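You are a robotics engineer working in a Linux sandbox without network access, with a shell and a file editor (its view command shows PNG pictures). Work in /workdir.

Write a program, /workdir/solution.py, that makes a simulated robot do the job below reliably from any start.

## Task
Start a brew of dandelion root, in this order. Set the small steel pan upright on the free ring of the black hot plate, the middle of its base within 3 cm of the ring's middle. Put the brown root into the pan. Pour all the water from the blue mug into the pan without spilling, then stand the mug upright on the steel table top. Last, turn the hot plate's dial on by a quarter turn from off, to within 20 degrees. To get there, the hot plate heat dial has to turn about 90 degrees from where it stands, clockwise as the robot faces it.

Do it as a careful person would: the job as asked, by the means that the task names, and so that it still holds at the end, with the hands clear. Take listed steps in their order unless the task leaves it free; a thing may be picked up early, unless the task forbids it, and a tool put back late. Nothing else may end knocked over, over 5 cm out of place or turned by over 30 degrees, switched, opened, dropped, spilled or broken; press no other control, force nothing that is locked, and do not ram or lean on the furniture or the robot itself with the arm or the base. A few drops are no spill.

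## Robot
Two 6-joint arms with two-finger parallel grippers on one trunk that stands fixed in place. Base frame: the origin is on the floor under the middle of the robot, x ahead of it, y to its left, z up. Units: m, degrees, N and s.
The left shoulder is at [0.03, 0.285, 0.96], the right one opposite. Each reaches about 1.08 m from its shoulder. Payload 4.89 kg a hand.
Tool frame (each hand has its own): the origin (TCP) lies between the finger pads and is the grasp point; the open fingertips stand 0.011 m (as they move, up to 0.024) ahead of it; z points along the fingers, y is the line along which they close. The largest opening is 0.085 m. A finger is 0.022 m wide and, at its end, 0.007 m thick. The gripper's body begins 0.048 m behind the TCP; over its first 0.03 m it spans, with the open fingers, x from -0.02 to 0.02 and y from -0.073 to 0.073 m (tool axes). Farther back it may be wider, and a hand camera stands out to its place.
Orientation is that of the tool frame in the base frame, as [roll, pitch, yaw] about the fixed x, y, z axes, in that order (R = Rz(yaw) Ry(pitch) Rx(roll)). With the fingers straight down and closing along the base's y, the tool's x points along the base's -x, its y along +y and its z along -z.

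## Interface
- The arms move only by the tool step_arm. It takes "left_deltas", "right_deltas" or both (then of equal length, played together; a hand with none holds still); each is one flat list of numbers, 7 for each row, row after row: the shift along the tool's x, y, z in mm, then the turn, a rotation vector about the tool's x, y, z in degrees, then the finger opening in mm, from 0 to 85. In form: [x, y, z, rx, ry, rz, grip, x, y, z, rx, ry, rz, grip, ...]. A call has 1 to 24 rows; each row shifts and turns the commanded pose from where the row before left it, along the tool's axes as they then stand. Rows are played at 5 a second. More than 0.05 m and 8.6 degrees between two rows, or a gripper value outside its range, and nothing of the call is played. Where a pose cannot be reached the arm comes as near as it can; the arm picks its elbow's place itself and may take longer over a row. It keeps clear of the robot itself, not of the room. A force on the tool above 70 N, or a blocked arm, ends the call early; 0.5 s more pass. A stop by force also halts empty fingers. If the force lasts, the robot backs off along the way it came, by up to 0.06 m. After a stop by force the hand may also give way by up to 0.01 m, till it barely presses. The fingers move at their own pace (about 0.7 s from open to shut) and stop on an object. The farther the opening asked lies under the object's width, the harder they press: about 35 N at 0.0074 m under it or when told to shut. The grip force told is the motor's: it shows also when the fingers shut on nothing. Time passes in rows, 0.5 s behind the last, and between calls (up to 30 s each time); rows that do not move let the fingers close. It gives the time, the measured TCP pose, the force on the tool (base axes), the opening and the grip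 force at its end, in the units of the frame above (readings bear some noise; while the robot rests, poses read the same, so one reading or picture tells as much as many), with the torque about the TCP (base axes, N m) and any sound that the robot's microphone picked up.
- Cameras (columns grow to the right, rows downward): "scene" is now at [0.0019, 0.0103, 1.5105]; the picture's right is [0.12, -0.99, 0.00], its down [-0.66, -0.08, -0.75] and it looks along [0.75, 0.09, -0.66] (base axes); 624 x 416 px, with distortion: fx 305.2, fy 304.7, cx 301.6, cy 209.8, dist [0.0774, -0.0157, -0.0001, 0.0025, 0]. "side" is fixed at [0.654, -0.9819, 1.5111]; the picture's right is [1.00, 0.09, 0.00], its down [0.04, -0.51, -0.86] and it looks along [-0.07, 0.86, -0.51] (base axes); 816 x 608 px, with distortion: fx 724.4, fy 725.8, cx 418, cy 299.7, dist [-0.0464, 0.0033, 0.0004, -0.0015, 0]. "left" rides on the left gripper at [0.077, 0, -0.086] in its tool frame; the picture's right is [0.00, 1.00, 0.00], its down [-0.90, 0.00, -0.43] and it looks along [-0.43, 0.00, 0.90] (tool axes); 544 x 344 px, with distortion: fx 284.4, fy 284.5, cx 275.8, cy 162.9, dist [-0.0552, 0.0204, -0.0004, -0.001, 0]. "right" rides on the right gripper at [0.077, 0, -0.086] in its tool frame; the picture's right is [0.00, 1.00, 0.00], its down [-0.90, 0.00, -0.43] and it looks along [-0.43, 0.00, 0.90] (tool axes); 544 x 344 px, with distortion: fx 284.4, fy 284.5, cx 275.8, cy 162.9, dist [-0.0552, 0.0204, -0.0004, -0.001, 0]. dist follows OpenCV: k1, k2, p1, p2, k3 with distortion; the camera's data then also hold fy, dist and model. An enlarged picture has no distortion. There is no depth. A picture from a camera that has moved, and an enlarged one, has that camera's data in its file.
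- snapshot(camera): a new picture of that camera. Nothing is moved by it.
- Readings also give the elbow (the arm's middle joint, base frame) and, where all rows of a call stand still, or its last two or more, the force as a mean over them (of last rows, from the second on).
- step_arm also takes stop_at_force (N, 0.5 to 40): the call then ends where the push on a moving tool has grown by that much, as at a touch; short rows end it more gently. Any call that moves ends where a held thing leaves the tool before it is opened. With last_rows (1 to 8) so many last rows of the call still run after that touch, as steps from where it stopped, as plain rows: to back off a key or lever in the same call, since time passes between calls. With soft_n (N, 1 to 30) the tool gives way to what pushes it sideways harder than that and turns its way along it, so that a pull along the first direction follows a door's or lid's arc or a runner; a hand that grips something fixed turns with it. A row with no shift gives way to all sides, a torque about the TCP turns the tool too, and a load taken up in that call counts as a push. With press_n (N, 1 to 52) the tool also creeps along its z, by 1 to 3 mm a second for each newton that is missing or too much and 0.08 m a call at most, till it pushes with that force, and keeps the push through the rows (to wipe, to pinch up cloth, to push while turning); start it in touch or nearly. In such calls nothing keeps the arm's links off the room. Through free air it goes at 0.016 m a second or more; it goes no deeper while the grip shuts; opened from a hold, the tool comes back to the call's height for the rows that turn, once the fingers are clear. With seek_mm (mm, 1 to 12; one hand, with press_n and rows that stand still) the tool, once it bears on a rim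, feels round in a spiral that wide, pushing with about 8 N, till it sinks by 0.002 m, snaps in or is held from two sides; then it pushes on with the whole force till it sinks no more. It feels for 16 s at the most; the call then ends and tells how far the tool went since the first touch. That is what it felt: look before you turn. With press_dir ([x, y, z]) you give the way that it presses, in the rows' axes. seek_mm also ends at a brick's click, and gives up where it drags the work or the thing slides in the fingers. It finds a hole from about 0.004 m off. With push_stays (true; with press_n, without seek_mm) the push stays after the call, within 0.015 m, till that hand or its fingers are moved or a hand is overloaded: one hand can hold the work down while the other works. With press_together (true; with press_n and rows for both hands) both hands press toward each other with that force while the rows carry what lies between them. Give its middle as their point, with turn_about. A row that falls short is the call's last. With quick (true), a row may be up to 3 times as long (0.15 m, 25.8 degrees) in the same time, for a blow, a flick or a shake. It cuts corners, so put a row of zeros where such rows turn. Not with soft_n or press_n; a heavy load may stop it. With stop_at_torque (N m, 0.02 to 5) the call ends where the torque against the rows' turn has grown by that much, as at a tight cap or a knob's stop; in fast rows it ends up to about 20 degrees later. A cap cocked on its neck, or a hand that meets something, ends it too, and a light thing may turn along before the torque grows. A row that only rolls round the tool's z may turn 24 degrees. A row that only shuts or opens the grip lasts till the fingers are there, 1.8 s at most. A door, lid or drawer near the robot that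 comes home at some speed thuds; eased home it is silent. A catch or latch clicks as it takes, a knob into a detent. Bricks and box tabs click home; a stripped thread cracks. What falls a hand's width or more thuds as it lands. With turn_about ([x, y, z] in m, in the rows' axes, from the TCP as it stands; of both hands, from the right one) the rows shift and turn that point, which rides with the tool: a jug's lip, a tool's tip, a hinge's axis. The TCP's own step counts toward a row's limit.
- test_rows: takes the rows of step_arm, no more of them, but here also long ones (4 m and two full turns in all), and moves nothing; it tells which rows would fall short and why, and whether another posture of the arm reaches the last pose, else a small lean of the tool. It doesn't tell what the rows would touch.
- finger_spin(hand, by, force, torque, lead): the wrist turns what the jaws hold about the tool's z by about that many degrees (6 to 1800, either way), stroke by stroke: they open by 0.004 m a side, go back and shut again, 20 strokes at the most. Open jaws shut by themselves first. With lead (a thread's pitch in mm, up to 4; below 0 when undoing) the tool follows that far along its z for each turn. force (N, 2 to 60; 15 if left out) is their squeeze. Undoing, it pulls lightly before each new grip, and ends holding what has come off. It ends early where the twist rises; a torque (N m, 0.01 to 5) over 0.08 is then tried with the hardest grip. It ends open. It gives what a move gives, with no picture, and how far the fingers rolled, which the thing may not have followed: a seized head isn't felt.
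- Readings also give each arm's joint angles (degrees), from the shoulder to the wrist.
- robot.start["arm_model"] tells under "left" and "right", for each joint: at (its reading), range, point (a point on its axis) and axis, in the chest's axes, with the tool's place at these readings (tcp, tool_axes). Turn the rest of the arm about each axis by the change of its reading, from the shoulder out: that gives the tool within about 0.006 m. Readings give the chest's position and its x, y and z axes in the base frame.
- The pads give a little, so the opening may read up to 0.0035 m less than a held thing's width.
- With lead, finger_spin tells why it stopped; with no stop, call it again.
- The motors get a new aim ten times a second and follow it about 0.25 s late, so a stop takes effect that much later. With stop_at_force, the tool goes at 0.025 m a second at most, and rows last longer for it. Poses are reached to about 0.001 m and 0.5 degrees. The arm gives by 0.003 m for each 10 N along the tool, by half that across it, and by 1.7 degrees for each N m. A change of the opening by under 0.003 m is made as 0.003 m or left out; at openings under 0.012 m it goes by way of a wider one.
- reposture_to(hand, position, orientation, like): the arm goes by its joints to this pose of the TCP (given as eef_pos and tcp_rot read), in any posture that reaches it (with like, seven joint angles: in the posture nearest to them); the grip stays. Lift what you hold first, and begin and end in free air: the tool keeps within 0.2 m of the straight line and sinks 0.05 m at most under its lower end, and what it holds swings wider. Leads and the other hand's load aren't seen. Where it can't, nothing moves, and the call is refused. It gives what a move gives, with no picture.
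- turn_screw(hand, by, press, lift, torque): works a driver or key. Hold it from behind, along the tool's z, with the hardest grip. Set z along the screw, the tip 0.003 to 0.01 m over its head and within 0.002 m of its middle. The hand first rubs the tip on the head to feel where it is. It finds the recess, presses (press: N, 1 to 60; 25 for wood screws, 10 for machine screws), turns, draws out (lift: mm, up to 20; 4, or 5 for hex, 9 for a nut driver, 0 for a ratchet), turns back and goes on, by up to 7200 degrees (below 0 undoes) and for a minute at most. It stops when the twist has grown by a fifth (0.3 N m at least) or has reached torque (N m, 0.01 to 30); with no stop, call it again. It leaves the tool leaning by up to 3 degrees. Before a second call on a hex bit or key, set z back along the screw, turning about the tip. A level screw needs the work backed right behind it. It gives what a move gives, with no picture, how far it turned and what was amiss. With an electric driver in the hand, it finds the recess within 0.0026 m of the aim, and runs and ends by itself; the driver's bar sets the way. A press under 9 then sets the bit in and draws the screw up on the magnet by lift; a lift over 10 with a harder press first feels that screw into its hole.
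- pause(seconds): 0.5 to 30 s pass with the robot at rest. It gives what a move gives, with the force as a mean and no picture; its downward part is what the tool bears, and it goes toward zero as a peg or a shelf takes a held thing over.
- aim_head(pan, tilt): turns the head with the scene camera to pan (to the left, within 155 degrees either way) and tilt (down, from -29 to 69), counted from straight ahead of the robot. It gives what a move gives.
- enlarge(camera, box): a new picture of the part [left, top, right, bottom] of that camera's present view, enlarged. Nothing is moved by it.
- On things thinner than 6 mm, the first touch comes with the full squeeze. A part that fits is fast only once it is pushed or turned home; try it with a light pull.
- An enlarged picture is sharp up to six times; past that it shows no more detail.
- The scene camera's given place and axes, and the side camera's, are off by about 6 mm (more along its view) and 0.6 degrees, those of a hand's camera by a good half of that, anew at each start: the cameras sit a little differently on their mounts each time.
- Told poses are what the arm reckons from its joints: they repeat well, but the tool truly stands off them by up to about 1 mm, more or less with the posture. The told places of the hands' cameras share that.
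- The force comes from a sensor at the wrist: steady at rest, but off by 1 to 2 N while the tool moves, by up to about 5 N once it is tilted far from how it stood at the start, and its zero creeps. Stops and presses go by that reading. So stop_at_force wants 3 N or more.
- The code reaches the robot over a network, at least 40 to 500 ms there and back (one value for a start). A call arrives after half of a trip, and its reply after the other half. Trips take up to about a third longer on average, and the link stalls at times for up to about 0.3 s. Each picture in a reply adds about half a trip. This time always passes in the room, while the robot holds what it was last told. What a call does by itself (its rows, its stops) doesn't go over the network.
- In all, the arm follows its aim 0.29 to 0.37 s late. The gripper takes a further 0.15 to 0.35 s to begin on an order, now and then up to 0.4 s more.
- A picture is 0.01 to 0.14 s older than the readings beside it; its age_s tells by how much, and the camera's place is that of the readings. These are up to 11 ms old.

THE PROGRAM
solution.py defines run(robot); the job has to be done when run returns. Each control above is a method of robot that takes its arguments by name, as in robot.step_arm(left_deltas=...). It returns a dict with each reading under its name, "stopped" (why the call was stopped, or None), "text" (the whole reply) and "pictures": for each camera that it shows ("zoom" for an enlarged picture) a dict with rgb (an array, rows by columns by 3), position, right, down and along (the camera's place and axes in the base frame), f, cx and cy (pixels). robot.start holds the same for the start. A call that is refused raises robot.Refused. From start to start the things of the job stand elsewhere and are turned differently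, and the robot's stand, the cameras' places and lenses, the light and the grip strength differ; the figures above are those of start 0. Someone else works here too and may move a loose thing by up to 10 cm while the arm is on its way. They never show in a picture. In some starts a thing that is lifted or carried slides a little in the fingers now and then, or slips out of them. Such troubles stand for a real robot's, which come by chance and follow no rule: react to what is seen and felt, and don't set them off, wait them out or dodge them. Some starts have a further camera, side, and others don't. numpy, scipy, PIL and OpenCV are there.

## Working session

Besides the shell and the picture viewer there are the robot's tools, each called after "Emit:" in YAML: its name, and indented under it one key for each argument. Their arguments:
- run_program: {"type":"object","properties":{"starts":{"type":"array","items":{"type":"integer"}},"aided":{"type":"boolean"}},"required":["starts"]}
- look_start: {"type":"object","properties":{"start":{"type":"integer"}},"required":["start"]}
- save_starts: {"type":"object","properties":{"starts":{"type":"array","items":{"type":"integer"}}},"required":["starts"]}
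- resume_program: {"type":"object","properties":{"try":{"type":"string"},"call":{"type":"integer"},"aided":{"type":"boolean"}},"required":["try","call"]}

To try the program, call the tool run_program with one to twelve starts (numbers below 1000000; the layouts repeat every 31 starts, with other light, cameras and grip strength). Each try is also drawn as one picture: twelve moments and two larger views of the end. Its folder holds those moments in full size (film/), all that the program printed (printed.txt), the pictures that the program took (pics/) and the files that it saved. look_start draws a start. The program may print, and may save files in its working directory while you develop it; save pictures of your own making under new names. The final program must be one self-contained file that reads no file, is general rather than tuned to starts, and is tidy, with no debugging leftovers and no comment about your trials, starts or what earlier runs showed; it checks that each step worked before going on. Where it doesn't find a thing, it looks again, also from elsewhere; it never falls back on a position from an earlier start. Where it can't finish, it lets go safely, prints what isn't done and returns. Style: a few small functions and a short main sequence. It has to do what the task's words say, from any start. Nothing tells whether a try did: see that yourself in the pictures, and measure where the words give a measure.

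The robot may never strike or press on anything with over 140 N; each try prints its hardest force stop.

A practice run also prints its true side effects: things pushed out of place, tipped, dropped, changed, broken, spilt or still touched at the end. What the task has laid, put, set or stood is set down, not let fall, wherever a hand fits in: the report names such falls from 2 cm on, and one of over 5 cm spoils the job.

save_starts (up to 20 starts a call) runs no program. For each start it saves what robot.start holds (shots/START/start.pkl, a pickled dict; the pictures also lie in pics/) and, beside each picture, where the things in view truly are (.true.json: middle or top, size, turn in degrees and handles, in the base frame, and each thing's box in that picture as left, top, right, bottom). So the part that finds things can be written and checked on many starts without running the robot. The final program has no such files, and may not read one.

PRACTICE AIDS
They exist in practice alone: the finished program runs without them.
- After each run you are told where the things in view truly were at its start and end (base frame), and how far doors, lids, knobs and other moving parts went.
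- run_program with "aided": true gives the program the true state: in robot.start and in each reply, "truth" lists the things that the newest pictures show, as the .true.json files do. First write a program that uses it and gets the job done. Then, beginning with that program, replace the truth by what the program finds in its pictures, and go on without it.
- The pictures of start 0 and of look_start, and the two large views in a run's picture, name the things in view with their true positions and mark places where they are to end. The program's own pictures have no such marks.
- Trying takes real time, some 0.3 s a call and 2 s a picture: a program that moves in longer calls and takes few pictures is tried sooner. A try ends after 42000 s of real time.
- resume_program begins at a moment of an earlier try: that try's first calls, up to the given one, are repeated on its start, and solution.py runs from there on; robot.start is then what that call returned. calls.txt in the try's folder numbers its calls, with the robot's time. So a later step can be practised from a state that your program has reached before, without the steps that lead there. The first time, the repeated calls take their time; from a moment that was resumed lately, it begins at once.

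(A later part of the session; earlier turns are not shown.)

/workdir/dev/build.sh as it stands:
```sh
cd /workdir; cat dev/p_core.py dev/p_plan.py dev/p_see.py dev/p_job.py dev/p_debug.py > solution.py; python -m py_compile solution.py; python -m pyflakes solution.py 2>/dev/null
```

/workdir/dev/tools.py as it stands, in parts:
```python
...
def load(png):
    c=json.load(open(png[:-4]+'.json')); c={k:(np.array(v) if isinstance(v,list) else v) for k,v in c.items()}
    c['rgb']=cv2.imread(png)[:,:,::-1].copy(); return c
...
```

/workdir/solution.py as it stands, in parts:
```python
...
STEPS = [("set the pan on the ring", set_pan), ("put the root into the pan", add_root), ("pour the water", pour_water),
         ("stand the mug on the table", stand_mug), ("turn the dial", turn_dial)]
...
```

Emit:
run_program:
  starts: [240,241,242,243,244,245,246,247,248,249,250,251]

```text
start 240: the program ran to its end; ended at 271 s after 122 calls; force stops 0; side effects: none; picture: runs/146_start240/film.png
truly, at the start (base frame, m): milk pan middle [0.857, 0.011, 0.949], turned 180.0 degrees; hot plate top [0.865, -0.25, 0.965], turned -90.0 degrees; dandelion root middle [0.617, -0.019, 0.908], turned 129.0 degrees; enamel mug middle [0.65, 0.115, 0.94], turned 90.0 degrees; cooking table top top [0.874, 0.1, 0.9], turned -90.0 degrees; hot plate heat dial middle [0.669, -0.33, 0.937], turned to 210.0 degrees (shut 210.0, open 0.0); mini oven temperature dial middle [0.733, 0.219, 1.092], turned to -0.0 degrees (shut 0.0, open 270.0)
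truly, at the end (base frame, m): milk pan middle [0.83, -0.314, 1.014], turned -120.0 degrees; hot plate top [0.865, -0.25, 0.965], turned -90.0 degrees; dandelion root middle [0.89, -0.238, 1.007], turned -58.0 degrees; pan top [0.87, -0.251, 0.97], turned -120.0 degrees; enamel mug middle [0.71, 0.036, 0.94], turned 27.0 degrees; cooking table top top [0.874, 0.1, 0.9], turned -90.0 degrees; hot plate heat dial middle [0.669, -0.331, 0.937], turned to 119.7 degrees (shut 210.0, open 0.0)
truly, parts that move: hot plate heat dial turns from 210 (shut) to 0 (open) degrees: 210 at the start, 119.7 to 210 on the way, 119.7 at the end; mini oven temperature dial turns from 0 (shut) to 270 (open) degrees: -0 at the start, -0 to -0 on the way, -0 at the end; mini oven timer dial turns from 0 (shut) to 270 (open) degrees: -0 at the start, -0 to -0 on the way, -0 at the end; kettle lid turns from 0 (shut) to 82 (open) degrees: -0 at the start, -0 to -0 on the way, -0 at the end; mini oven door turns from 0 (shut) to 88 (open) degrees: -0 at the start, -0 to -0 on the way, -0 at the end; kettle switch turns from 0 (shut) to 14 (open) degrees: 0 at the start, 0 to 0 on the way, 0 at the end
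I can't see the pan where it was. I'll try again.
The brew is started.

start 241: the program ran to its end; ended at 266 s after 112 calls; force stops 0; side effects: none; picture: runs/146_start241/film.png
truly, at the start (base frame, m): milk pan middle [0.805, -0.015, 0.949], turned 180.0 degrees; hot plate top [0.815, -0.25, 0.965], turned -90.0 degrees; dandelion root middle [0.565, -0.042, 0.908], turned 105.0 degrees; enamel mug middle [0.624, 0.184, 0.94], turned 2.0 degrees; cooking table top top [0.824, 0.1, 0.9], turned -90.0 degrees; hot plate heat dial middle [0.619, -0.33, 0.937], turned to 210.0 degrees (shut 210.0, open 0.0); mini oven temperature dial middle [0.683, 0.219, 1.092], turned to -0.0 degrees (shut 0.0, open 270.0); hot plate middle [0.795, -0.25, 0.932], turned -90.0 degrees
truly, at the end (base frame, m): milk pan middle [0.777, -0.312, 1.014], turned -121.0 degrees; hot plate top [0.815, -0.251, 0.965], turned -90.0 degrees; dandelion root middle [0.837, -0.25, 1.004], turned 78.0 degrees; pan top [0.819, -0.25, 0.97], turned -121.0 degrees; enamel mug middle [0.665, 0.017, 0.94], turned -37.0 degrees; cooking table top top [0.824, 0.1, 0.9], turned -90.0 degrees; hot plate heat dial middle [0.619, -0.331, 0.937], turned to 119.9 degrees (shut 210.0, open 0.0)
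truly, parts that move: hot plate heat dial turns from 210 (shut) to 0 (open) degrees: 210 at the start, 119.9 to 210 on the way, 119.9 at the end; mini oven temperature dial turns from 0 (shut) to 270 (open) degrees: -0 at the start, -0 to -0 on the way, -0 at the end; mini oven timer dial turns from 0 (shut) to 270 (open) degrees: -0 at the start, -0 to -0 on the way, -0 at the end; mini oven door turns from 0 (shut) to 88 (open) degrees: -0 at the start, -0 to -0 on the way, -0 at the end; kettle switch turns from 0 (shut) to 14 (open) degrees: 0 at the start, 0 to 0 on the way, 0 at the end
the arm was stopped: stopped in row 4 (right hand): the held thing left the tool; the commanded pose is now the measured one. I'll try again.
The brew is started.

start 242: the program ran to its end; ended at 220 s after 102 calls; force stops 0; side effects: none; picture: runs/146_start242/film.png
truly, at the start (base frame, m): milk pan middle [0.651, 0.136, 0.949], turned 180.0 degrees; hot plate top [0.815, -0.15, 0.965], turned -90.0 degrees; dandelion root middle [0.564, -0.183, 0.908], turned -60.0 degrees; pan top [0.726, 0.133, 0.905], turned 180.0 degrees; enamel mug middle [0.607, 0.309, 0.94], turned -45.0 degrees; cooking table top top [0.824, 0.2, 0.9], turned -90.0 degrees; hot plate heat dial middle [0.619, -0.23, 0.937], turned to 210.0 degrees (shut 210.0, open 0.0); mini oven temperature dial middle [0.683, 0.318, 1.092], turned to -0.0 degrees (shut 0.0, open 270.0); mini oven timer dial middle [0.683, 0.318, 0.994], turned to -0.0 degrees (shut 0.0, open 270.0); hot plate middle [0.795, -0.15, 0.932], turned -90.0 degrees
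truly, at the end (base frame, m): milk pan middle [0.835, -0.076, 1.014], turned 77.0 degrees; hot plate top [0.815, -0.15, 0.965], turned -90.0 degrees; dandelion root middle [0.835, -0.143, 1.038], turned 92.0 degrees; pan top [0.815, -0.148, 0.97], turned 77.0 degrees; enamel mug middle [0.637, 0.124, 0.94], turned -144.0 degrees; cooking table top top [0.824, 0.2, 0.9], turned -90.0 degrees; hot plate heat dial middle [0.618, -0.229, 0.937], turned to 120.1 degrees (shut 210.0, open 0.0)
truly, parts that move: hot plate heat dial turns from 210 (shut) to 0 (open) degrees: 210 at the start, 120.1 to 210 on the way, 120.1 at the end; mini oven temperature dial turns from 0 (shut) to 270 (open) degrees: -0 at the start, -0 to -0 on the way, -0 at the end; mini oven timer dial turns from 0 (shut) to 270 (open) degrees: -0 at the start, -0 to -0 on the way, -0 at the end; mini oven door turns from 0 (shut) to 88 (open) degrees: -0 at the start, -0 to -0 on the way, -0 at the end; kettle lid turns from 0 (shut) to 82 (open) degrees: -0 at the start, -0 to -0 on the way, -0 at the end; kettle switch turns from 0 (shut) to 14 (open) degrees: 0 at the start, 0 to 0 on the way, 0 at the end
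The brew is started.

start 243: the program ran to its end; ended at 232 s after 117 calls; force stops 0; side effects: none; picture: runs/146_start243/film.png
truly, at the start (base frame, m): milk pan middle [0.868, 0.039, 0.949], turned 180.0 degrees; hot plate top [0.815, -0.2, 0.965], turned -90.0 degrees; dandelion root middle [0.582, -0.184, 0.908], turned -74.0 degrees; enamel mug middle [0.642, 0.174, 0.94], turned 109.0 degrees; cooking table top top [0.824, 0.15, 0.9], turned -90.0 degrees; hot plate heat dial middle [0.619, -0.28, 0.937], turned to 210.0 degrees (shut 210.0, open 0.0); mini oven temperature dial middle [0.683, 0.268, 1.092], turned to -0.0 degrees (shut 0.0, open 270.0); mini oven timer dial middle [0.683, 0.268, 0.994], turned to -0.0 degrees (shut 0.0, open 270.0); mini oven door middle [0.697, 0.489, 1.043], turned to -0.0 degrees (shut 0.0, open 88.0)
truly, at the end (base frame, m): milk pan middle [0.781, -0.271, 1.014], turned -116.0 degrees; hot plate top [0.815, -0.2, 0.965], turned -90.0 degrees; dandelion root middle [0.834, -0.194, 1.004], turned -56.0 degrees; pan top [0.817, -0.205, 0.97], turned -116.0 degrees; enamel mug middle [0.633, 0.085, 0.94], turned 161.0 degrees; cooking table top top [0.824, 0.15, 0.9], turned -90.0 degrees; hot plate heat dial middle [0.619, -0.28, 0.937], turned to 120.0 degrees (shut 210.0, open 0.0)
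truly, parts that move: hot plate heat dial turns from 210 (shut) to 0 (open) degrees: 210 at the start, 120 to 210 on the way, 120 at the end; mini oven temperature dial turns from 0 (shut) to 270 (open) degrees: -0 at the start, -0 to -0 on the way, -0 at the end; mini oven timer dial turns from 0 (shut) to 270 (open) degrees: -0 at the start, -0 to -0 on the way, -0 at the end; mini oven door turns from 0 (shut) to 88 (open) degrees: -0 at the start, -0 to -0 on the way, -0 at the end; kettle lid turns from 0 (shut) to 82 (open) degrees: -0 at the start, -0 to -0 on the way, -0 at the end; kettle switch turns from 0 (shut) to 14 (open) degrees: 0 at the start, 0 to 0 on the way, 0 at the end
The brew is started.

start 244: the program ran to its end; ended at 255 s after 125 calls; force stops 0; side effects: none; picture: runs/146_start244/film.png
truly, at the start (base frame, m): milk pan middle [0.534, 0.679, 0.949], turned -135.0 degrees; hot plate top [0.718, 0.435, 0.965], turned -45.0 degrees; dandelion root middle [0.458, 0.304, 0.908], turned 137.0 degrees; pan top [0.589, 0.729, 0.905], turned -135.0 degrees; enamel mug middle [0.308, 0.541, 0.94], turned 135.0 degrees; cooking table top top [0.477, 0.689, 0.9], turned -45.0 degrees; hot plate heat dial middle [0.635, 0.24, 0.937], turned to 210.0 degrees (shut 210.0, open 0.0); mini oven temperature dial middle [0.293, 0.673, 1.092], turned to -0.0 degrees (shut 0.0, open 270.0); mini oven timer dial middle [0.293, 0.673, 0.994], turned to -0.0 degrees (shut 0.0, open 270.0); mini oven door middle [0.147, 0.838, 1.043], turned to -0.0 degrees (shut 0.0, open 88.0)
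truly, at the end (base frame, m): milk pan middle [0.739, 0.363, 1.014], turned -74.0 degrees; hot plate top [0.718, 0.435, 0.965], turned -45.0 degrees; dandelion root middle [0.729, 0.457, 1.004], turned 148.0 degrees; pan top [0.721, 0.436, 0.97], turned -74.0 degrees; enamel mug middle [0.411, 0.535, 0.94], turned 68.0 degrees; cooking table top top [0.477, 0.689, 0.9], turned -45.0 degrees; hot plate heat dial middle [0.635, 0.24, 0.937], turned to 120.6 degrees (shut 210.0, open 0.0); mini oven temperature dial middle [0.293, 0.673, 1.092], turned to -0.0 degrees (shut 0.0, open 270.0); mini oven timer dial middle [0.293, 0.673, 0.994], turned to -0.0 degrees (shut 0.0, open 270.0); mini oven door middle [0.147, 0.838, 1.043], turned to -0.0 degrees (shut 0.0, open 88.0)
truly, parts that move: hot plate heat dial turns from 210 (shut) to 0 (open) degrees: 210 at the start, 120.6 to 210 on the way, 120.6 at the end; mini oven temperature dial turns from 0 (shut) to 270 (open) degrees: -0 at the start, -0 to -0 on the way, -0 at the end; mini oven timer dial turns from 0 (shut) to 270 (open) degrees: -0 at the start, -0 to -0 on the way, -0 at the end; mini oven door turns from 0 (shut) to 88 (open) degrees: -0 at the start, -0 to -0 on the way, -0 at the end
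I can't see the pan where it was. I'll try again.
I can't see the pan where it was. I'll try again.
The brew is started.

start 245: the program ran to its end; ended at 268 s after 116 calls; force stops 0; side effects: none; picture: runs/146_start245/film.png
truly, at the start (base frame, m): milk pan middle [0.922, -0.019, 0.949], turned 180.0 degrees; hot plate top [0.865, -0.25, 0.965], turned -90.0 degrees; dandelion root middle [0.731, -0.01, 0.908], turned -90.0 degrees; enamel mug middle [0.63, 0.23, 0.94], turned -101.0 degrees; cooking table top top [0.874, 0.1, 0.9], turned -90.0 degrees; hot plate heat dial middle [0.669, -0.33, 0.937], turned to 210.0 degrees (shut 210.0, open 0.0); mini oven temperature dial middle [0.733, 0.219, 1.092], turned to -0.0 degrees (shut 0.0, open 270.0)
truly, at the end (base frame, m): milk pan middle [0.832, -0.313, 1.014], turned -114.0 degrees; hot plate top [0.865, -0.249, 0.965], turned -90.0 degrees; dandelion root middle [0.881, -0.244, 1.004], turned 83.0 degrees; pan top [0.866, -0.246, 0.97], turned -114.0 degrees; enamel mug middle [0.682, 0.024, 0.94], turned -160.0 degrees; cooking table top top [0.874, 0.1, 0.9], turned -90.0 degrees; hot plate heat dial middle [0.668, -0.328, 0.937], turned to 120.5 degrees (shut 210.0, open 0.0)
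truly, parts that move: hot plate heat dial turns from 210 (shut) to 0 (open) degrees: 210 at the start, 120.5 to 210 on the way, 120.5 at the end; mini oven temperature dial turns from 0 (shut) to 270 (open) degrees: -0 at the start, -0 to -0 on the way, -0 at the end; mini oven timer dial turns from 0 (shut) to 270 (open) degrees: -0 at the start, -0 to -0 on the way, -0 at the end; mini oven door turns from 0 (shut) to 88 (open) degrees: -0 at the start, -0 to -0 on the way, -0 at the end; kettle lid turns from 0 (shut) to 82 (open) degrees: -0 at the start, -0 to -0 on the way, -0 at the end; kettle switch turns from 0 (shut) to 14 (open) degrees: 0 at the start, 0 to 0 on the way, 0 at the end
The brew is started.

start 246: the program ran to its end; ended at 351 s after 150 calls; force stops 0; side effects: none; picture: runs/146_start246/film.png
truly, at the start (base frame, m): milk pan middle [0.701, -0.582, 0.949], turned 135.0 degrees; hot plate top [0.471, -0.753, 0.965], turned -135.0 degrees; dandelion root middle [0.474, -0.512, 0.908], turned 136.0 degrees; pan top [0.751, -0.638, 0.905], turned 135.0 degrees; enamel mug middle [0.723, -0.232, 0.94], turned 94.0 degrees; cooking table top top [0.724, -0.512, 0.9], turned -135.0 degrees; hot plate heat dial middle [0.275, -0.67, 0.937], turned to 210.0 degrees (shut 210.0, open 0.0); hot plate middle [0.456, -0.739, 0.932], turned -135.0 degrees; mini oven temperature dial middle [0.708, -0.328, 1.092], turned to -0.0 degrees (shut 0.0, open 270.0); mini oven timer dial middle [0.708, -0.328, 0.994], turned to -0.0 degrees (shut 0.0, open 270.0)
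truly, at the end (base frame, m): milk pan middle [0.399, -0.774, 1.014], turned -164.0 degrees; hot plate top [0.47, -0.753, 0.965], turned -135.0 degrees; dandelion root middle [0.49, -0.754, 1.004], turned 85.0 degrees; pan top [0.472, -0.757, 0.97], turned -164.0 degrees; enamel mug middle [0.53, -0.437, 0.94], turned -174.0 degrees; cooking table top top [0.724, -0.512, 0.9], turned -135.0 degrees; hot plate heat dial middle [0.275, -0.671, 0.937], turned to 119.8 degrees (shut 210.0, open 0.0); hot plate middle [0.456, -0.739, 0.932], turned -135.0 degrees
truly, parts that move: hot plate heat dial turns from 210 (shut) to 0 (open) degrees: 210 at the start, 119.8 to 210 on the way, 119.8 at the end; mini oven temperature dial turns from 0 (shut) to 270 (open) degrees: -0 at the start, -0 to -0 on the way, -0 at the end; mini oven timer dial turns from 0 (shut) to 270 (open) degrees: -0 at the start, -0 to -0 on the way, -0 at the end; mini oven door turns from 0 (shut) to 88 (open) degrees: -0 at the start, -0 to -0 on the way, -0 at the end; kettle lid turns from 0 (shut) to 82 (open) degrees: -0 at the start, -0 to -0 on the way, -0 at the end; kettle switch turns from 0 (shut) to 14 (open) degrees: 0 at the start, 0 to 0 on the way, 0 at the end
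I can't see the pan where it was. I'll try again.
The brew is started.

start 247: the program ran to its end; ended at 324 s after 132 calls; force stops 0; side effects: none; picture: runs/146_start247/film.png
truly, at the start (base frame, m): milk pan middle [0.795, 0.084, 0.949], turned 180.0 degrees; hot plate top [0.865, -0.2, 0.965], turned -90.0 degrees; dandelion root middle [0.615, 0.041, 0.908], turned 94.0 degrees; enamel mug middle [0.65, 0.297, 0.94], turned -124.0 degrees; cooking table top top [0.874, 0.15, 0.9], turned -90.0 degrees; hot plate heat dial middle [0.669, -0.28, 0.937], turned to 210.0 degrees (shut 210.0, open 0.0); mini oven temperature dial middle [0.733, 0.268, 1.092], turned to -0.0 degrees (shut 0.0, open 270.0)
truly, at the end (base frame, m): milk pan middle [0.865, -0.131, 1.014], turned 91.0 degrees; hot plate top [0.865, -0.2, 0.965], turned -90.0 degrees; dandelion root middle [0.88, -0.203, 1.004], turned 89.0 degrees; pan top [0.862, -0.206, 0.97], turned 91.0 degrees; enamel mug middle [0.69, 0.075, 0.94], turned -135.0 degrees; cooking table top top [0.874, 0.15, 0.9], turned -90.0 degrees; hot plate heat dial middle [0.669, -0.281, 0.937], turned to 120.6 degrees (shut 210.0, open 0.0)
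truly, parts that move: hot plate heat dial turns from 210 (shut) to 0 (open) degrees: 210 at the start, 120.6 to 210 on the way, 120.6 at the end; mini oven temperature dial turns from 0 (shut) to 270 (open) degrees: -0 at the start, -0 to -0 on the way, -0 at the end; mini oven timer dial turns from 0 (shut) to 270 (open) degrees: -0 at the start, -0 to -0 on the way, -0 at the end; mini oven door turns from 0 (shut) to 88 (open) degrees: -0 at the start, -0 to -0 on the way, -0 at the end; kettle switch turns from 0 (shut) to 14 (open) degrees: 0 at the start, 0 to 0 on the way, 0 at the end
I can't see the pan where it was. I'll try again.
the mug has slid too far in the fingers. I'll try again.
The brew is started.

start 248: the program ran to its end; ended at 303 s after 125 calls; force stops 0; side effects: none; picture: runs/146_start248/film.png
truly, at the start (base frame, m): milk pan middle [0.78, 0.126, 0.949], turned 180.0 degrees; hot plate top [0.865, -0.2, 0.965], turned -90.0 degrees; dandelion root middle [0.601, -0.114, 0.908], turned -99.0 degrees; enamel mug middle [0.654, 0.342, 0.94], turned 111.0 degrees; hot plate heat dial middle [0.669, -0.28, 0.937], turned to 210.0 degrees (shut 210.0, open 0.0); mini oven temperature dial middle [0.733, 0.268, 1.092], turned to -0.0 degrees (shut 0.0, open 270.0); mini oven timer dial middle [0.733, 0.268, 0.994], turned to -0.0 degrees (shut 0.0, open 270.0)
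truly, at the end (base frame, m): milk pan middle [0.868, -0.126, 1.014], turned 94.0 degrees; hot plate top [0.865, -0.2, 0.965], turned -90.0 degrees; dandelion root middle [0.891, -0.19, 1.005], turned -63.0 degrees; pan top [0.869, -0.201, 0.97], turned 94.0 degrees; enamel mug middle [0.686, 0.086, 0.94], turned 163.0 degrees; cooking table top top [0.874, 0.15, 0.9], turned -90.0 degrees; hot plate heat dial middle [0.668, -0.279, 0.937], turned to 120.0 degrees (shut 210.0, open 0.0)
truly, parts that move: hot plate heat dial turns from 210 (shut) to 0 (open) degrees: 210 at the start, 120 to 210 on the way, 120 at the end; mini oven temperature dial turns from 0 (shut) to 270 (open) degrees: -0 at the start, -0 to -0 on the way, -0 at the end; mini oven timer dial turns from 0 (shut) to 270 (open) degrees: -0 at the start, -0 to -0 on the way, -0 at the end; mini oven door turns from 0 (shut) to 88 (open) degrees: -0 at the start, -0 to -0 on the way, -0 at the end; kettle lid turns from 0 (shut) to 82 (open) degrees: -0 at the start, -0 to -0 on the way, -0 at the end; kettle switch turns from 0 (shut) to 14 (open) degrees: 0 at the start, 0 to 0 on the way, 0 at the end
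I can't see the pan where it was. I'll try again.
the pan stands off the ring. I'll try again.
The brew is started.

start 249: the program ran to its end; ended at 261 s after 105 calls; force stops 0; side effects: none; picture: runs/146_start249/film.png
truly, at the start (base frame, m): milk pan middle [0.882, 0.038, 0.949], turned 180.0 degrees; hot plate top [0.865, -0.2, 0.965], turned -90.0 degrees; dandelion root middle [0.63, -0.03, 0.908], turned 90.0 degrees; enamel mug middle [0.65, 0.165, 0.94], turned 90.0 degrees; cooking table top top [0.874, 0.15, 0.9], turned -90.0 degrees; hot plate heat dial middle [0.669, -0.28, 0.937], turned to 210.0 degrees (shut 210.0, open 0.0); mini oven temperature dial middle [0.733, 0.268, 1.092], turned to -0.0 degrees (shut 0.0, open 270.0); mini oven timer dial middle [0.733, 0.268, 0.994], turned to -0.0 degrees (shut 0.0, open 270.0)
truly, at the end (base frame, m): milk pan middle [0.822, -0.264, 1.014], turned -122.0 degrees; hot plate top [0.865, -0.2, 0.965], turned -90.0 degrees; dandelion root middle [0.883, -0.19, 1.005], turned -52.0 degrees; pan top [0.866, -0.203, 0.97], turned -122.0 degrees; enamel mug middle [0.714, 0.086, 0.94], turned 18.0 degrees; cooking table top top [0.874, 0.15, 0.9], turned -90.0 degrees; hot plate heat dial middle [0.669, -0.281, 0.937], turned to 120.2 degrees (shut 210.0, open 0.0)
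truly, parts that move: hot plate heat dial turns from 210 (shut) to 0 (open) degrees: 210 at the start, 120.2 to 210 on the way, 120.2 at the end; mini oven temperature dial turns from 0 (shut) to 270 (open) degrees: -0 at the start, -0 to -0 on the way, -0 at the end; mini oven timer dial turns from 0 (shut) to 270 (open) degrees: -0 at the start, -0 to -0 on the way, -0 at the end; mini oven door turns from 0 (shut) to 88 (open) degrees: -0 at the start, -0 to -0 on the way, -0 at the end; kettle lid turns from 0 (shut) to 82 (open) degrees: -0 at the start, -0 to -0 on the way, -0 at the end; kettle switch turns from 0 (shut) to 14 (open) degrees: 0 at the start, 0 to 0 on the way, 0 at the end
The brew is started.

start 250: the program ran to its end; ended at 237 s after 102 calls; force stops 0; side effects: none; picture: runs/146_start250/film.png
truly, at the start (base frame, m): milk pan middle [0.874, 0.142, 0.949], turned 180.0 degrees; hot plate top [0.815, -0.2, 0.965], turned -90.0 degrees; dandelion root middle [0.584, 0.038, 0.908], turned -106.0 degrees; enamel mug middle [0.623, 0.361, 0.94], turned -74.0 degrees; cooking table top top [0.824, 0.15, 0.9], turned -90.0 degrees; hot plate heat dial middle [0.619, -0.28, 0.937], turned to 210.0 degrees (shut 210.0, open 0.0); mini oven door middle [0.697, 0.489, 1.043], turned to -0.0 degrees (shut 0.0, open 88.0)
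truly, at the end (base frame, m): milk pan middle [0.82, -0.136, 1.014], turned 86.0 degrees; hot plate top [0.815, -0.2, 0.965], turned -90.0 degrees; dandelion root middle [0.832, -0.211, 1.004], turned 78.0 degrees; pan top [0.812, -0.211, 0.97], turned 86.0 degrees; enamel mug middle [0.627, 0.072, 0.94], turned -150.0 degrees; cooking table top top [0.824, 0.15, 0.9], turned -90.0 degrees; hot plate heat dial middle [0.619, -0.28, 0.937], turned to 120.0 degrees (shut 210.0, open 0.0)
truly, parts that move: hot plate heat dial turns from 210 (shut) to 0 (open) degrees: 210 at the start, 120 to 210 on the way, 120 at the end; mini oven door turns from 0 (shut) to 88 (open) degrees: -0 at the start, -0 to -0 on the way, -0 at the end; mini oven temperature dial turns from 0 (shut) to 270 (open) degrees: -0 at the start, -0 to -0 on the way, -0 at the end; mini oven timer dial turns from 0 (shut) to 270 (open) degrees: -0 at the start, -0 to -0 on the way, -0 at the end; kettle switch turns from 0 (shut) to 14 (open) degrees: 0 at the start, 0 to 0 on the way, 0 at the end
The brew is started.

start 251: the program ran to its end; ended at 232 s after 105 calls; force stops 0; side effects: none; picture: runs/146_start251/film.png
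truly, at the start (base frame, m): milk pan middle [0.844, 0.097, 0.949], turned 180.0 degrees; hot plate top [0.815, -0.15, 0.965], turned -90.0 degrees; dandelion root middle [0.569, 0.071, 0.908], turned -122.0 degrees; enamel mug middle [0.598, 0.336, 0.94], turned 87.0 degrees; cooking table top top [0.824, 0.2, 0.9], turned -90.0 degrees; hot plate heat dial middle [0.619, -0.23, 0.937], turned to 210.0 degrees (shut 210.0, open 0.0); mini oven temperature dial middle [0.683, 0.318, 1.092], turned to -0.0 degrees (shut 0.0, open 270.0); mini oven timer dial middle [0.683, 0.318, 0.994], turned to -0.0 degrees (shut 0.0, open 270.0); hot plate middle [0.795, -0.15, 0.932], turned -90.0 degrees
truly, at the end (base frame, m): milk pan middle [0.774, -0.206, 1.014], turned -125.0 degrees; hot plate top [0.815, -0.15, 0.965], turned -90.0 degrees; dandelion root middle [0.835, -0.143, 1.003], turned 90.0 degrees; pan top [0.82, -0.146, 0.97], turned -125.0 degrees; enamel mug middle [0.667, 0.127, 0.94], turned -2.0 degrees; cooking table top top [0.824, 0.2, 0.9], turned -90.0 degrees; hot plate heat dial middle [0.618, -0.229, 0.937], turned to 120.0 degrees (shut 210.0, open 0.0)
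truly, parts that move: hot plate heat dial turns from 210 (shut) to 0 (open) degrees: 210 at the start, 120 to 210 on the way, 120 at the end; mini oven temperature dial turns from 0 (shut) to 270 (open) degrees: -0 at the start, -0 to -0 on the way, -0 at the end; mini oven timer dial turns from 0 (shut) to 270 (open) degrees: -0 at the start, -0 to -0 on the way, -0 at the end; mini oven door turns from 0 (shut) to 88 (open) degrees: -0 at the start, -0 to -0 on the way, -0 at the end; kettle lid turns from 0 (shut) to 82 (open) degrees: -0 at the start, -0 to -0 on the way, -0 at the end; kettle switch turns from 0 (shut) to 14 (open) degrees: 0 at the start, 0 to 0 on the way, 0 at the end
The brew is started.
```

```bash
cd /workdir; ls runs/146_start242/pics | grep png | tr '\n' ' '; echo; cat runs/146_start242/calls.txt | cut -c1-150 | sed -n 30,75p
```

```text
000_left.png 000_right.png 000_scene.png 000_side.png 005_zoom.png 009_right.png 012_right.png 014_right.png 017_right.png 032_right.png 034_right.png 036_right.png 039_right.png 042_right.png 044_right.png 047_right.png 058_right.png 066_right.png 068_right.png 070_right.png 074_right.png 084_zoom.png 085_right.png 094_right.png 099_right.png 107_right.png 109_right.png 111_zoom.png 128_zoom.png 
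30 66.1 s snapshot
31 71.6 s step_arm
32 71.7 s snapshot
33 75.0 s step_arm
34 75.1 s snapshot
35 78.8 s step_arm
36 78.9 s snapshot
37 80.0 s step_arm
38 82.3 s step_arm
39 83.9 s step_arm
40 84.8 s step_arm
41 86.1 s step_arm
42 87.7 s step_arm
43 93.5 s step_arm
44 95.6 s step_arm
45 95.7 s snapshot
46 97.5 s step_arm
47 99.8 s step_arm
48 100.9 s step_arm
49 102.6 s step_arm
50 106.2 s step_arm
51 106.3 s snapshot
52 107.9 s step_arm
53 108.1 s snapshot
54 111.7 s step_arm
55 111.8 s snapshot
56 119.1 s step_arm
57 119.3 s snapshot
58 120.3 s step_arm
59 123.0 s step_arm
60 125.2 s step_arm
61 126.9 s step_arm
62 132.5 s step_arm
63 136.2 s step_arm
64 137.6 s aim_head
65 137.8 s enlarge
66 138.1 s snapshot
67 140.5 s step_arm
68 144.2 s step_arm
69 148.0 s step_arm
70 149.6 s pause
71 152.2 s step_arm
72 155.3 s pause
73 155.4 s snapshot
74 161.7 s step_arm
75 164.0 s step_arm
```

View /workdir/runs/146_start242/film.png

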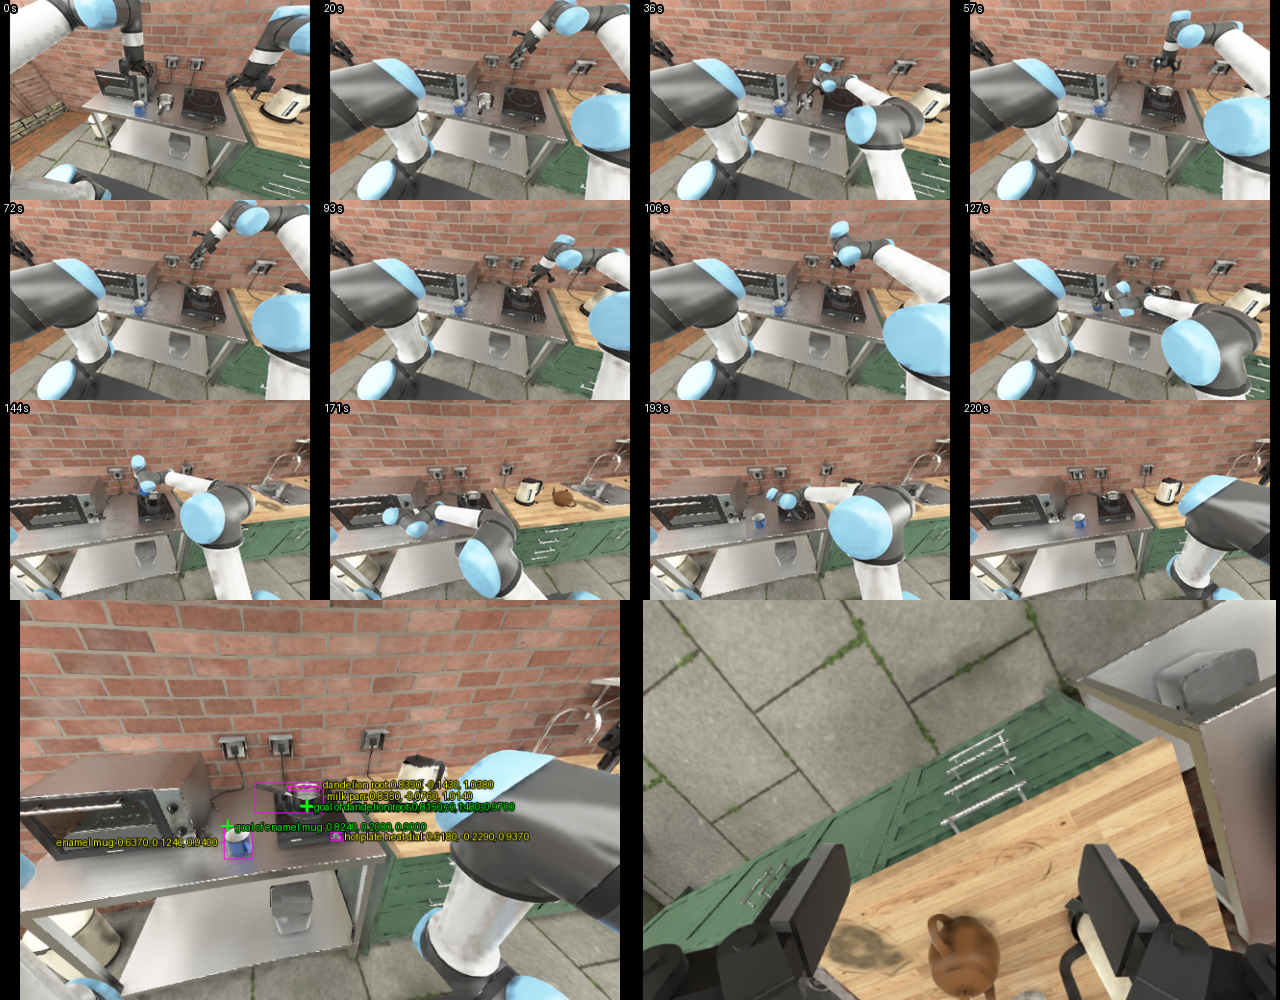

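```bash
cd /workdir; python - <<'EOF'
import cv2,numpy as np
d='/workdir/runs/146_start242/pics/'
n=['044_right','047_right','058_right','066_right','068_right','084_zoom','109_right']
ims=[cv2.resize(cv2.imread(d+x+'.png'),(544,344)) for x in n]
for im,x in zip(ims,n): cv2.putText(im,x,(4,18),0,0.6,(0,0,255),2)
ims=ims[1:]
cv2.imwrite('/workdir/dev/m242.png',np.vstack([np.hstack(ims[i:i+2]) for i in (0,2,4)]))
EOF
```

```text
(no output)
```

View /workdir/dev/m242.png

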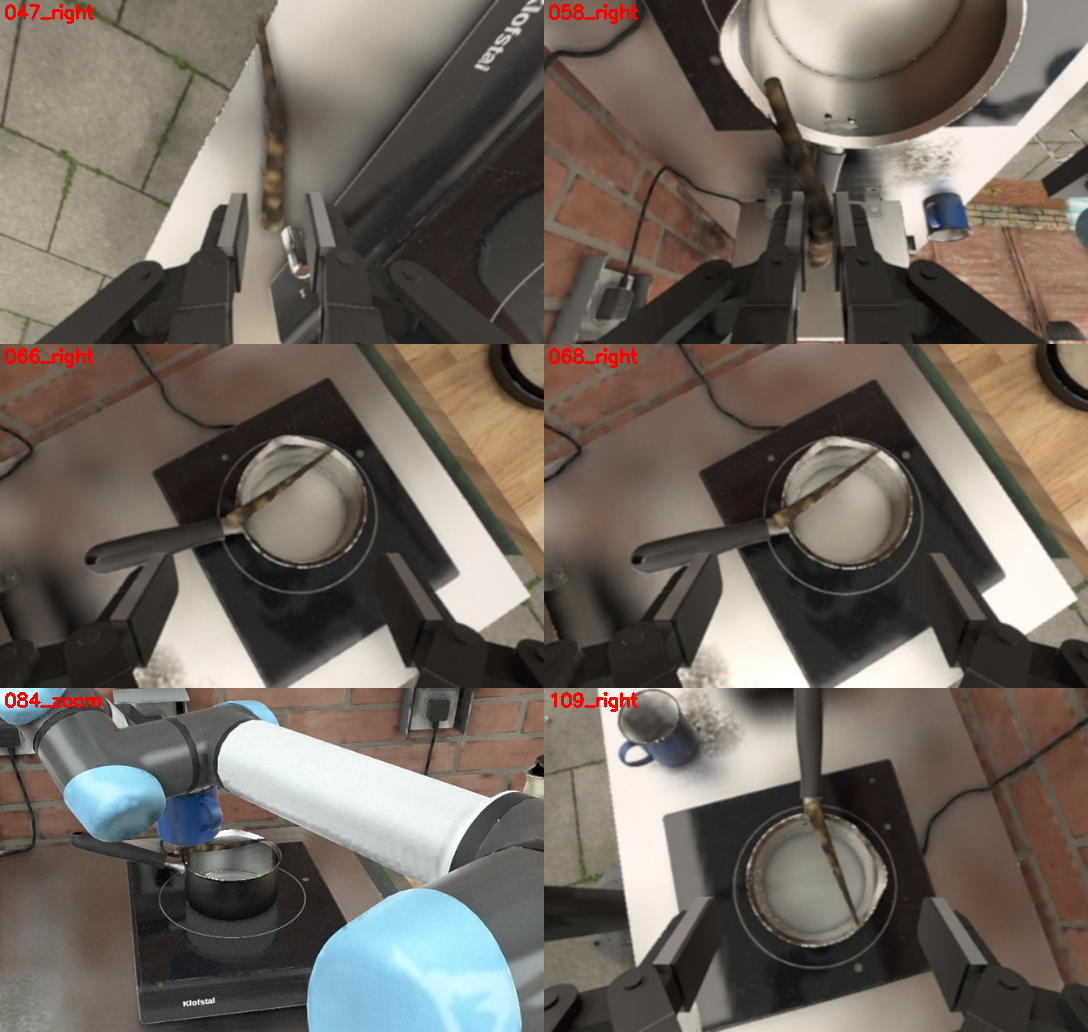

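```bash
cd /workdir; sh dev/build.sh; cat >> solution.py <<'EOF'

del STEPS[2:]
EOF
ls shots | head -3; python - <<'EOF'
import glob,json
f=sorted(glob.glob('/workdir/shots/*/pics/*.true.json'))[0]
for t in json.load(open(f)) if isinstance(json.load(open(f)),list) else json.load(open(f)).get('things',[]):
    if 'root' in t['name']: print(t)
EOF
cat dev/x_root.py | head -60
```

```text
0
1
10
{'name': 'dandelion root', 'centre': [0.601, -0.114, 0.908], 'size': [0.135, 0.016, 0.016], 'yaw': -99.0, 'tilt': 0, 'foot_top_z': [0.899, 0.916], 'box': [60, 170, 140, 183]}

def NOTE(*a): pass
def run(robot):
    hand=Hand(robot,'right'); root=shift(0.564,-0.027,0.907)@turn(z=-95)
    hand.move(lifted(hand.pose,0.03),grip=35)
    for along,asks in ((0.005,(7.0,)),(0.015,(7.8,7)),(0.025,(8.6,7)),(0.035,(9.5,7)),(0.045,(10.3,7)),(-0.01,(5.5,)),(0.035,(5,3,0))):
        g=root@shift(along,0.0,0.0015-0.007)@aim(180,0)@shift(z=-0.024)
        hand.move(lifted(g,0.02),grip=35); hand.feel(lifted(g,-0.008),3); hand.move(lifted(hand.pose,0.003))
        for o in asks:
            hand.squeeze(o); print(along,o,hand.width,hand.pressure,end=' | '); hand.squeeze(35)
        print(round(hand.pose[2,3]-g[2,3],4))
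        hand.move(lifted(g,0.02),grip=35)
```

Emit:
run_program:
  starts: [242]
  aided: true

```text
start 242: the program ran to its end; ended at 113 s after 52 calls; force stops 0; side effects: none; picture: runs/147_start242/film.png
truly, at the start (base frame, m): milk pan middle [0.651, 0.136, 0.949], turned 180.0 degrees; hot plate top [0.815, -0.15, 0.965], turned -90.0 degrees; dandelion root middle [0.564, -0.183, 0.908], turned -60.0 degrees; pan top [0.726, 0.133, 0.905], turned 180.0 degrees; enamel mug middle [0.607, 0.309, 0.94], turned -45.0 degrees; cooking table top top [0.824, 0.2, 0.9], turned -90.0 degrees; hot plate heat dial middle [0.619, -0.23, 0.937], turned to 210.0 degrees (shut 210.0, open 0.0); mini oven temperature dial middle [0.683, 0.318, 1.092], turned to -0.0 degrees (shut 0.0, open 270.0); mini oven timer dial middle [0.683, 0.318, 0.994], turned to -0.0 degrees (shut 0.0, open 270.0); hot plate middle [0.795, -0.15, 0.932], turned -90.0 degrees
truly, at the end (base frame, m): milk pan middle [0.818, -0.075, 1.014], turned 90.0 degrees; hot plate top [0.815, -0.15, 0.965], turned -90.0 degrees; dandelion root middle [0.842, -0.144, 1.044], turned 80.0 degrees; pan top [0.815, -0.15, 0.97], turned 90.0 degrees; enamel mug middle [0.607, 0.309, 0.94], turned -45.0 degrees; cooking table top top [0.824, 0.2, 0.9], turned -90.0 degrees; hot plate heat dial middle [0.619, -0.23, 0.937], turned to 210.0 degrees (shut 210.0, open 0.0)
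truly, parts that move: hot plate heat dial turns from 210 (shut) to 0 (open) degrees: 210 at the start, 210 to 210 on the way, 210 at the end; mini oven temperature dial turns from 0 (shut) to 270 (open) degrees: -0 at the start, -0 to -0 on the way, -0 at the end; mini oven timer dial turns from 0 (shut) to 270 (open) degrees: -0 at the start, -0 to -0 on the way, -0 at the end; mini oven door turns from 0 (shut) to 88 (open) degrees: -0 at the start, -0 to -0 on the way, -0 at the end; kettle lid turns from 0 (shut) to 82 (open) degrees: -0 at the start, -0 to -0 on the way, -0 at the end
```

```bash
cd /workdir; tail -32 runs/147_start242/debug.txt | cut -c1-170; grep -h "laid" runs/134_*/debug.txt runs/145_*/debug.txt | cut -c1-100; ls runs/147_start242/pics | grep png | tr '\n' ' '
```

```text
  . pinched 0.0084 25.0 @ seize<pick_up<move_vessel
      truth milk pan (0.654, 0.144, 0.973, 176, 4) at play<move<pick_up<move_vessel<set_pan
      truth milk pan (0.756, -0.014, 1.091, 111, 3) at play<move<go<carry<stand<move_vessel<set_pan
      truth milk pan (0.818, -0.075, 1.09, 91, 3) at play<move<go<carry<stand<move_vessel<set_pan
      truth milk pan (0.816, -0.074, 1.016, 91, 2) at play<feel<stand<move_vessel<set_pan
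  . stood at [-0.0007  0.0002  0.0048] 0.0068 @ stand<move_vessel<set_pan
      truth milk pan (0.818, -0.075, 1.014, 90, 0) at play<squeeze<release<stand<move_vessel<set_pan
  . pan 1.01 0.52 0.06 @ locate<_loc<move_vessel
  = pan -0.000 -0.003 0.965 90 err -0 -0 0
  . pan 1.05 0.52 0.06 @ locate<_loc<set_pan
  = pan 0.000 -0.002 0.965 90 err 0 -1 0
  . fit 0.81 @ root_is_in_pan<add_root
  . fit 0.0 @ fit_root<find_root_in_pan<root_is_in_pan
  . mug 1.24 1.21 0.43 @ locate<_loc<add_root
  = mug -0.222 0.469 0.900 -44 err -2 1 1
  . fit 0.76 @ fit_root<guesses<locate
  . fit 0.97 @ fit_root<locate<_loc
  = root -0.249 -0.036 0.907 -59 err 1 3 1
  . fit 0.76 @ fit_root<confirm<straddle_root
  . root touch -0.0017 tilt 0.0 @ straddle_root<take_root<add_root
  . root grip 0.0112 11.8 @ take_root<add_root
      truth dandelion root (0.566, -0.186, 0.948, -60, 27) at play<move<take_root<add_root
      truth dandelion root (0.753, -0.168, 1.116, 53, 18) at play<move<go<lay_root<add_root
      truth dandelion root (0.841, -0.147, 1.112, 81, 2) at play<move<go<lay_root<add_root
  . fit 0.92 @ confirm<lay_root<add_root
      truth dandelion root (0.842, -0.144, 1.058, 80, 1) at play<move<lay_root<add_root
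      truth dandelion root (0.842, -0.144, 1.044, 80, 1) at play<feel<lay_root<add_root
  . laid [ 0.0002 -0.0003  0.017 ] 0.0112 11.4 @ lay_root<add_root
  . fit 0.92 @ root_is_in_pan<add_root
  . fit 1.0 @ fit_root<find_root_in_pan<root_is_in_pan
The brew is started.
calls 52 clock 112.9
  . laid [0.0005 0.     0.0039] 0.0099 19.6 @ add_root
  . laid [ 0.0004 -0.0004  0.0021] 0.0104 17.2 @ add_root
  . laid [0.0006 0.0006 0.0027] 0.0108 20.2 @ add_root
  . laid [-0.0002  0.0011  0.0034] 0.0108 9.0 @ add_root
  . laid [-0.0002  0.0001  0.0025] 0.0112 10.7 @ add_root
  . laid [-0.0002 -0.0009  0.0023] 0.0111 17.4 @ add_root
  . laid [-0.0002  0.0002  0.0033] 0.0108 16.0 @ add_root
  . laid [ 0.0009 -0.0009  0.004 ] 0.0109 10.4 @ add_root
  . laid [0.0005 0.0006 0.003 ] 0.0108 20.0 @ add_root
  . laid [-0.0002  0.0007  0.0027] 0.0111 12.0 @ add_root
  . laid [0.0001 0.0001 0.0042] 0.0108 21.5 @ add_root
  . laid [ 0.0001 -0.      0.0031] 0.0115 13.4 @ add_root
  . laid [0.0005 0.0003 0.0031] 0.0112 21.1 @ lay_root<add_root
  . laid [-0.0005  0.0002  0.003 ] 0.0107 18.7 @ lay_root<add_root
  . laid [-0.0002  0.0009  0.0023] 0.0112 10.7 @ lay_root<add_root
000_left.png 000_right.png 000_scene.png 000_side.png 005_zoom.png 009_right.png 012_right.png 014_right.png 017_right.png 032_right.png 034_right.png 036_right.png 039_right.png 041_right.png 044_right.png 046_right.png 058_right.png 066_right.png 
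```

```bash
cd /workdir; for d in runs/134_* runs/145_*; do echo $d; grep "root grip\|dandelion.*lay_root\|dandelion.*take_root" $d/debug.txt | cut -c1-130; done | head -90
```

```text
runs/134_start105
  . root grip 0.0099 19.9 @ take_root<add_root
      truth dandelion root (0.556, -0.142, 0.937, 93, 0) at play<move<take_root<add_root
runs/134_start110
      truth dandelion root (0.595, -0.061, 0.908, -83, 1) at play<squeeze<take_root<add_root
  . root grip 0.0104 17.9 @ take_root<add_root
      truth dandelion root (0.594, -0.061, 0.938, -83, 1) at play<move<take_root<add_root
runs/134_start154
  . root grip 0.0108 21.0 @ take_root<add_root
      truth dandelion root (0.616, 0.041, 0.938, 94, 0) at play<move<take_root<add_root
runs/134_start155
  . root grip 0.0108 9.5 @ take_root<add_root
      truth dandelion root (0.601, -0.114, 0.938, -99, 1) at play<move<take_root<add_root
runs/134_start156
      truth dandelion root (0.634, -0.03, 0.908, 91, 0) at play<squeeze<take_root<add_root
  . root grip 0.0112 10.1 @ take_root<add_root
      truth dandelion root (0.633, -0.03, 0.937, 91, 0) at play<move<take_root<add_root
runs/134_start157
      truth dandelion root (0.584, 0.038, 0.908, -103, 1) at play<squeeze<take_root<add_root
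  . root grip 0.0111 17.8 @ take_root<add_root
      truth dandelion root (0.583, 0.038, 0.938, -103, 1) at play<move<take_root<add_root
runs/134_start158
      truth dandelion root (0.567, 0.072, 0.908, -120, 1) at play<squeeze<take_root<add_root
  . root grip 0.0108 16.4 @ take_root<add_root
      truth dandelion root (0.567, 0.072, 0.938, -120, 1) at play<move<take_root<add_root
runs/134_start159
      truth dandelion root (0.556, 0.087, 0.908, 77, 0) at play<squeeze<take_root<add_root
  . root grip 0.0112 11.1 @ take_root<add_root
      truth dandelion root (0.556, 0.087, 0.937, 77, 0) at play<move<take_root<add_root
runs/134_start160
      truth dandelion root (0.608, -0.157, 0.908, -105, 0) at play<squeeze<take_root<add_root
  . root grip 0.0108 20.1 @ take_root<add_root
      truth dandelion root (0.609, -0.157, 0.938, -105, 0) at play<move<take_root<add_root
runs/134_start161
  . root grip 0.0111 11.4 @ take_root<add_root
      truth dandelion root (0.559, -0.077, 0.937, -80, 0) at play<move<take_root<add_root
runs/134_start162
      truth dandelion root (0.61, -0.029, 0.908, -161, 0) at play<squeeze<take_root<add_root
  . root grip 0.0108 21.3 @ take_root<add_root
      truth dandelion root (0.61, -0.029, 0.938, -161, 0) at play<move<take_root<add_root
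runs/134_start163
  . root grip 0.0115 13.5 @ take_root<add_root
      truth dandelion root (0.567, -0.053, 0.937, -93, 0) at play<move<take_root<add_root
runs/145_start200
      truth dandelion root (0.438, -0.43, 0.908, 12, 1) at play<squeeze<take_root<add_root
  . root grip 0.0112 22.1 @ take_root<add_root
      truth dandelion root (0.437, -0.43, 0.937, 12, 1) at play<move<take_root<add_root
      truth dandelion root (0.497, -0.744, 1.097, 101, 32) at play<move<go<lay_root<add_root
      truth dandelion root (0.496, -0.743, 1.044, 100, 32) at play<move<lay_root<add_root
      truth dandelion root (0.497, -0.743, 1.016, 100, 32) at play<feel<lay_root<add_root
      truth dandelion root (0.483, -0.744, 0.999, 115, 149) at play<squeeze<lay_root<add_root
runs/145_start201
      truth dandelion root (0.578, 0.187, 0.908, 133, 1) at play<squeeze<take_root<add_root
  . root grip 0.0107 19.0 @ take_root<add_root
      truth dandelion root (0.578, 0.187, 0.938, 133, 1) at play<move<take_root<add_root
      truth dandelion root (0.746, -0.046, 1.101, -108, 13) at play<move<go<lay_root<add_root
      truth dandelion root (0.839, -0.146, 1.098, -39, 33) at play<move<go<lay_root<add_root
      truth dandelion root (0.84, -0.145, 1.043, -40, 33) at play<move<lay_root<add_root
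      truth dandelion root (0.839, -0.146, 1.016, -39, 32) at play<feel<lay_root<add_root
      truth dandelion root (0.829, -0.135, 1.004, -40, 79) at play<squeeze<lay_root<add_root
      truth dandelion root (0.826, -0.137, 1.003, -39, 79) at play<move<lay_root<add_root
runs/145_start213
  . root grip 0.0112 11.3 @ take_root<add_root
      truth dandelion root (0.458, 0.304, 0.937, 139, 0) at play<move<take_root<add_root
      truth dandelion root (0.731, 0.46, 1.096, 133, 33) at play<move<go<lay_root<add_root
      truth dandelion root (0.731, 0.46, 1.042, 133, 33) at play<move<lay_root<add_root
      truth dandelion root (0.73, 0.461, 1.014, 133, 33) at play<feel<lay_root<add_root
      truth dandelion root (0.729, 0.457, 1.008, 139, 67) at play<squeeze<lay_root<add_root
      truth dandelion root (0.727, 0.452, 1.004, 146, 98) at play<move<lay_root<add_root
```

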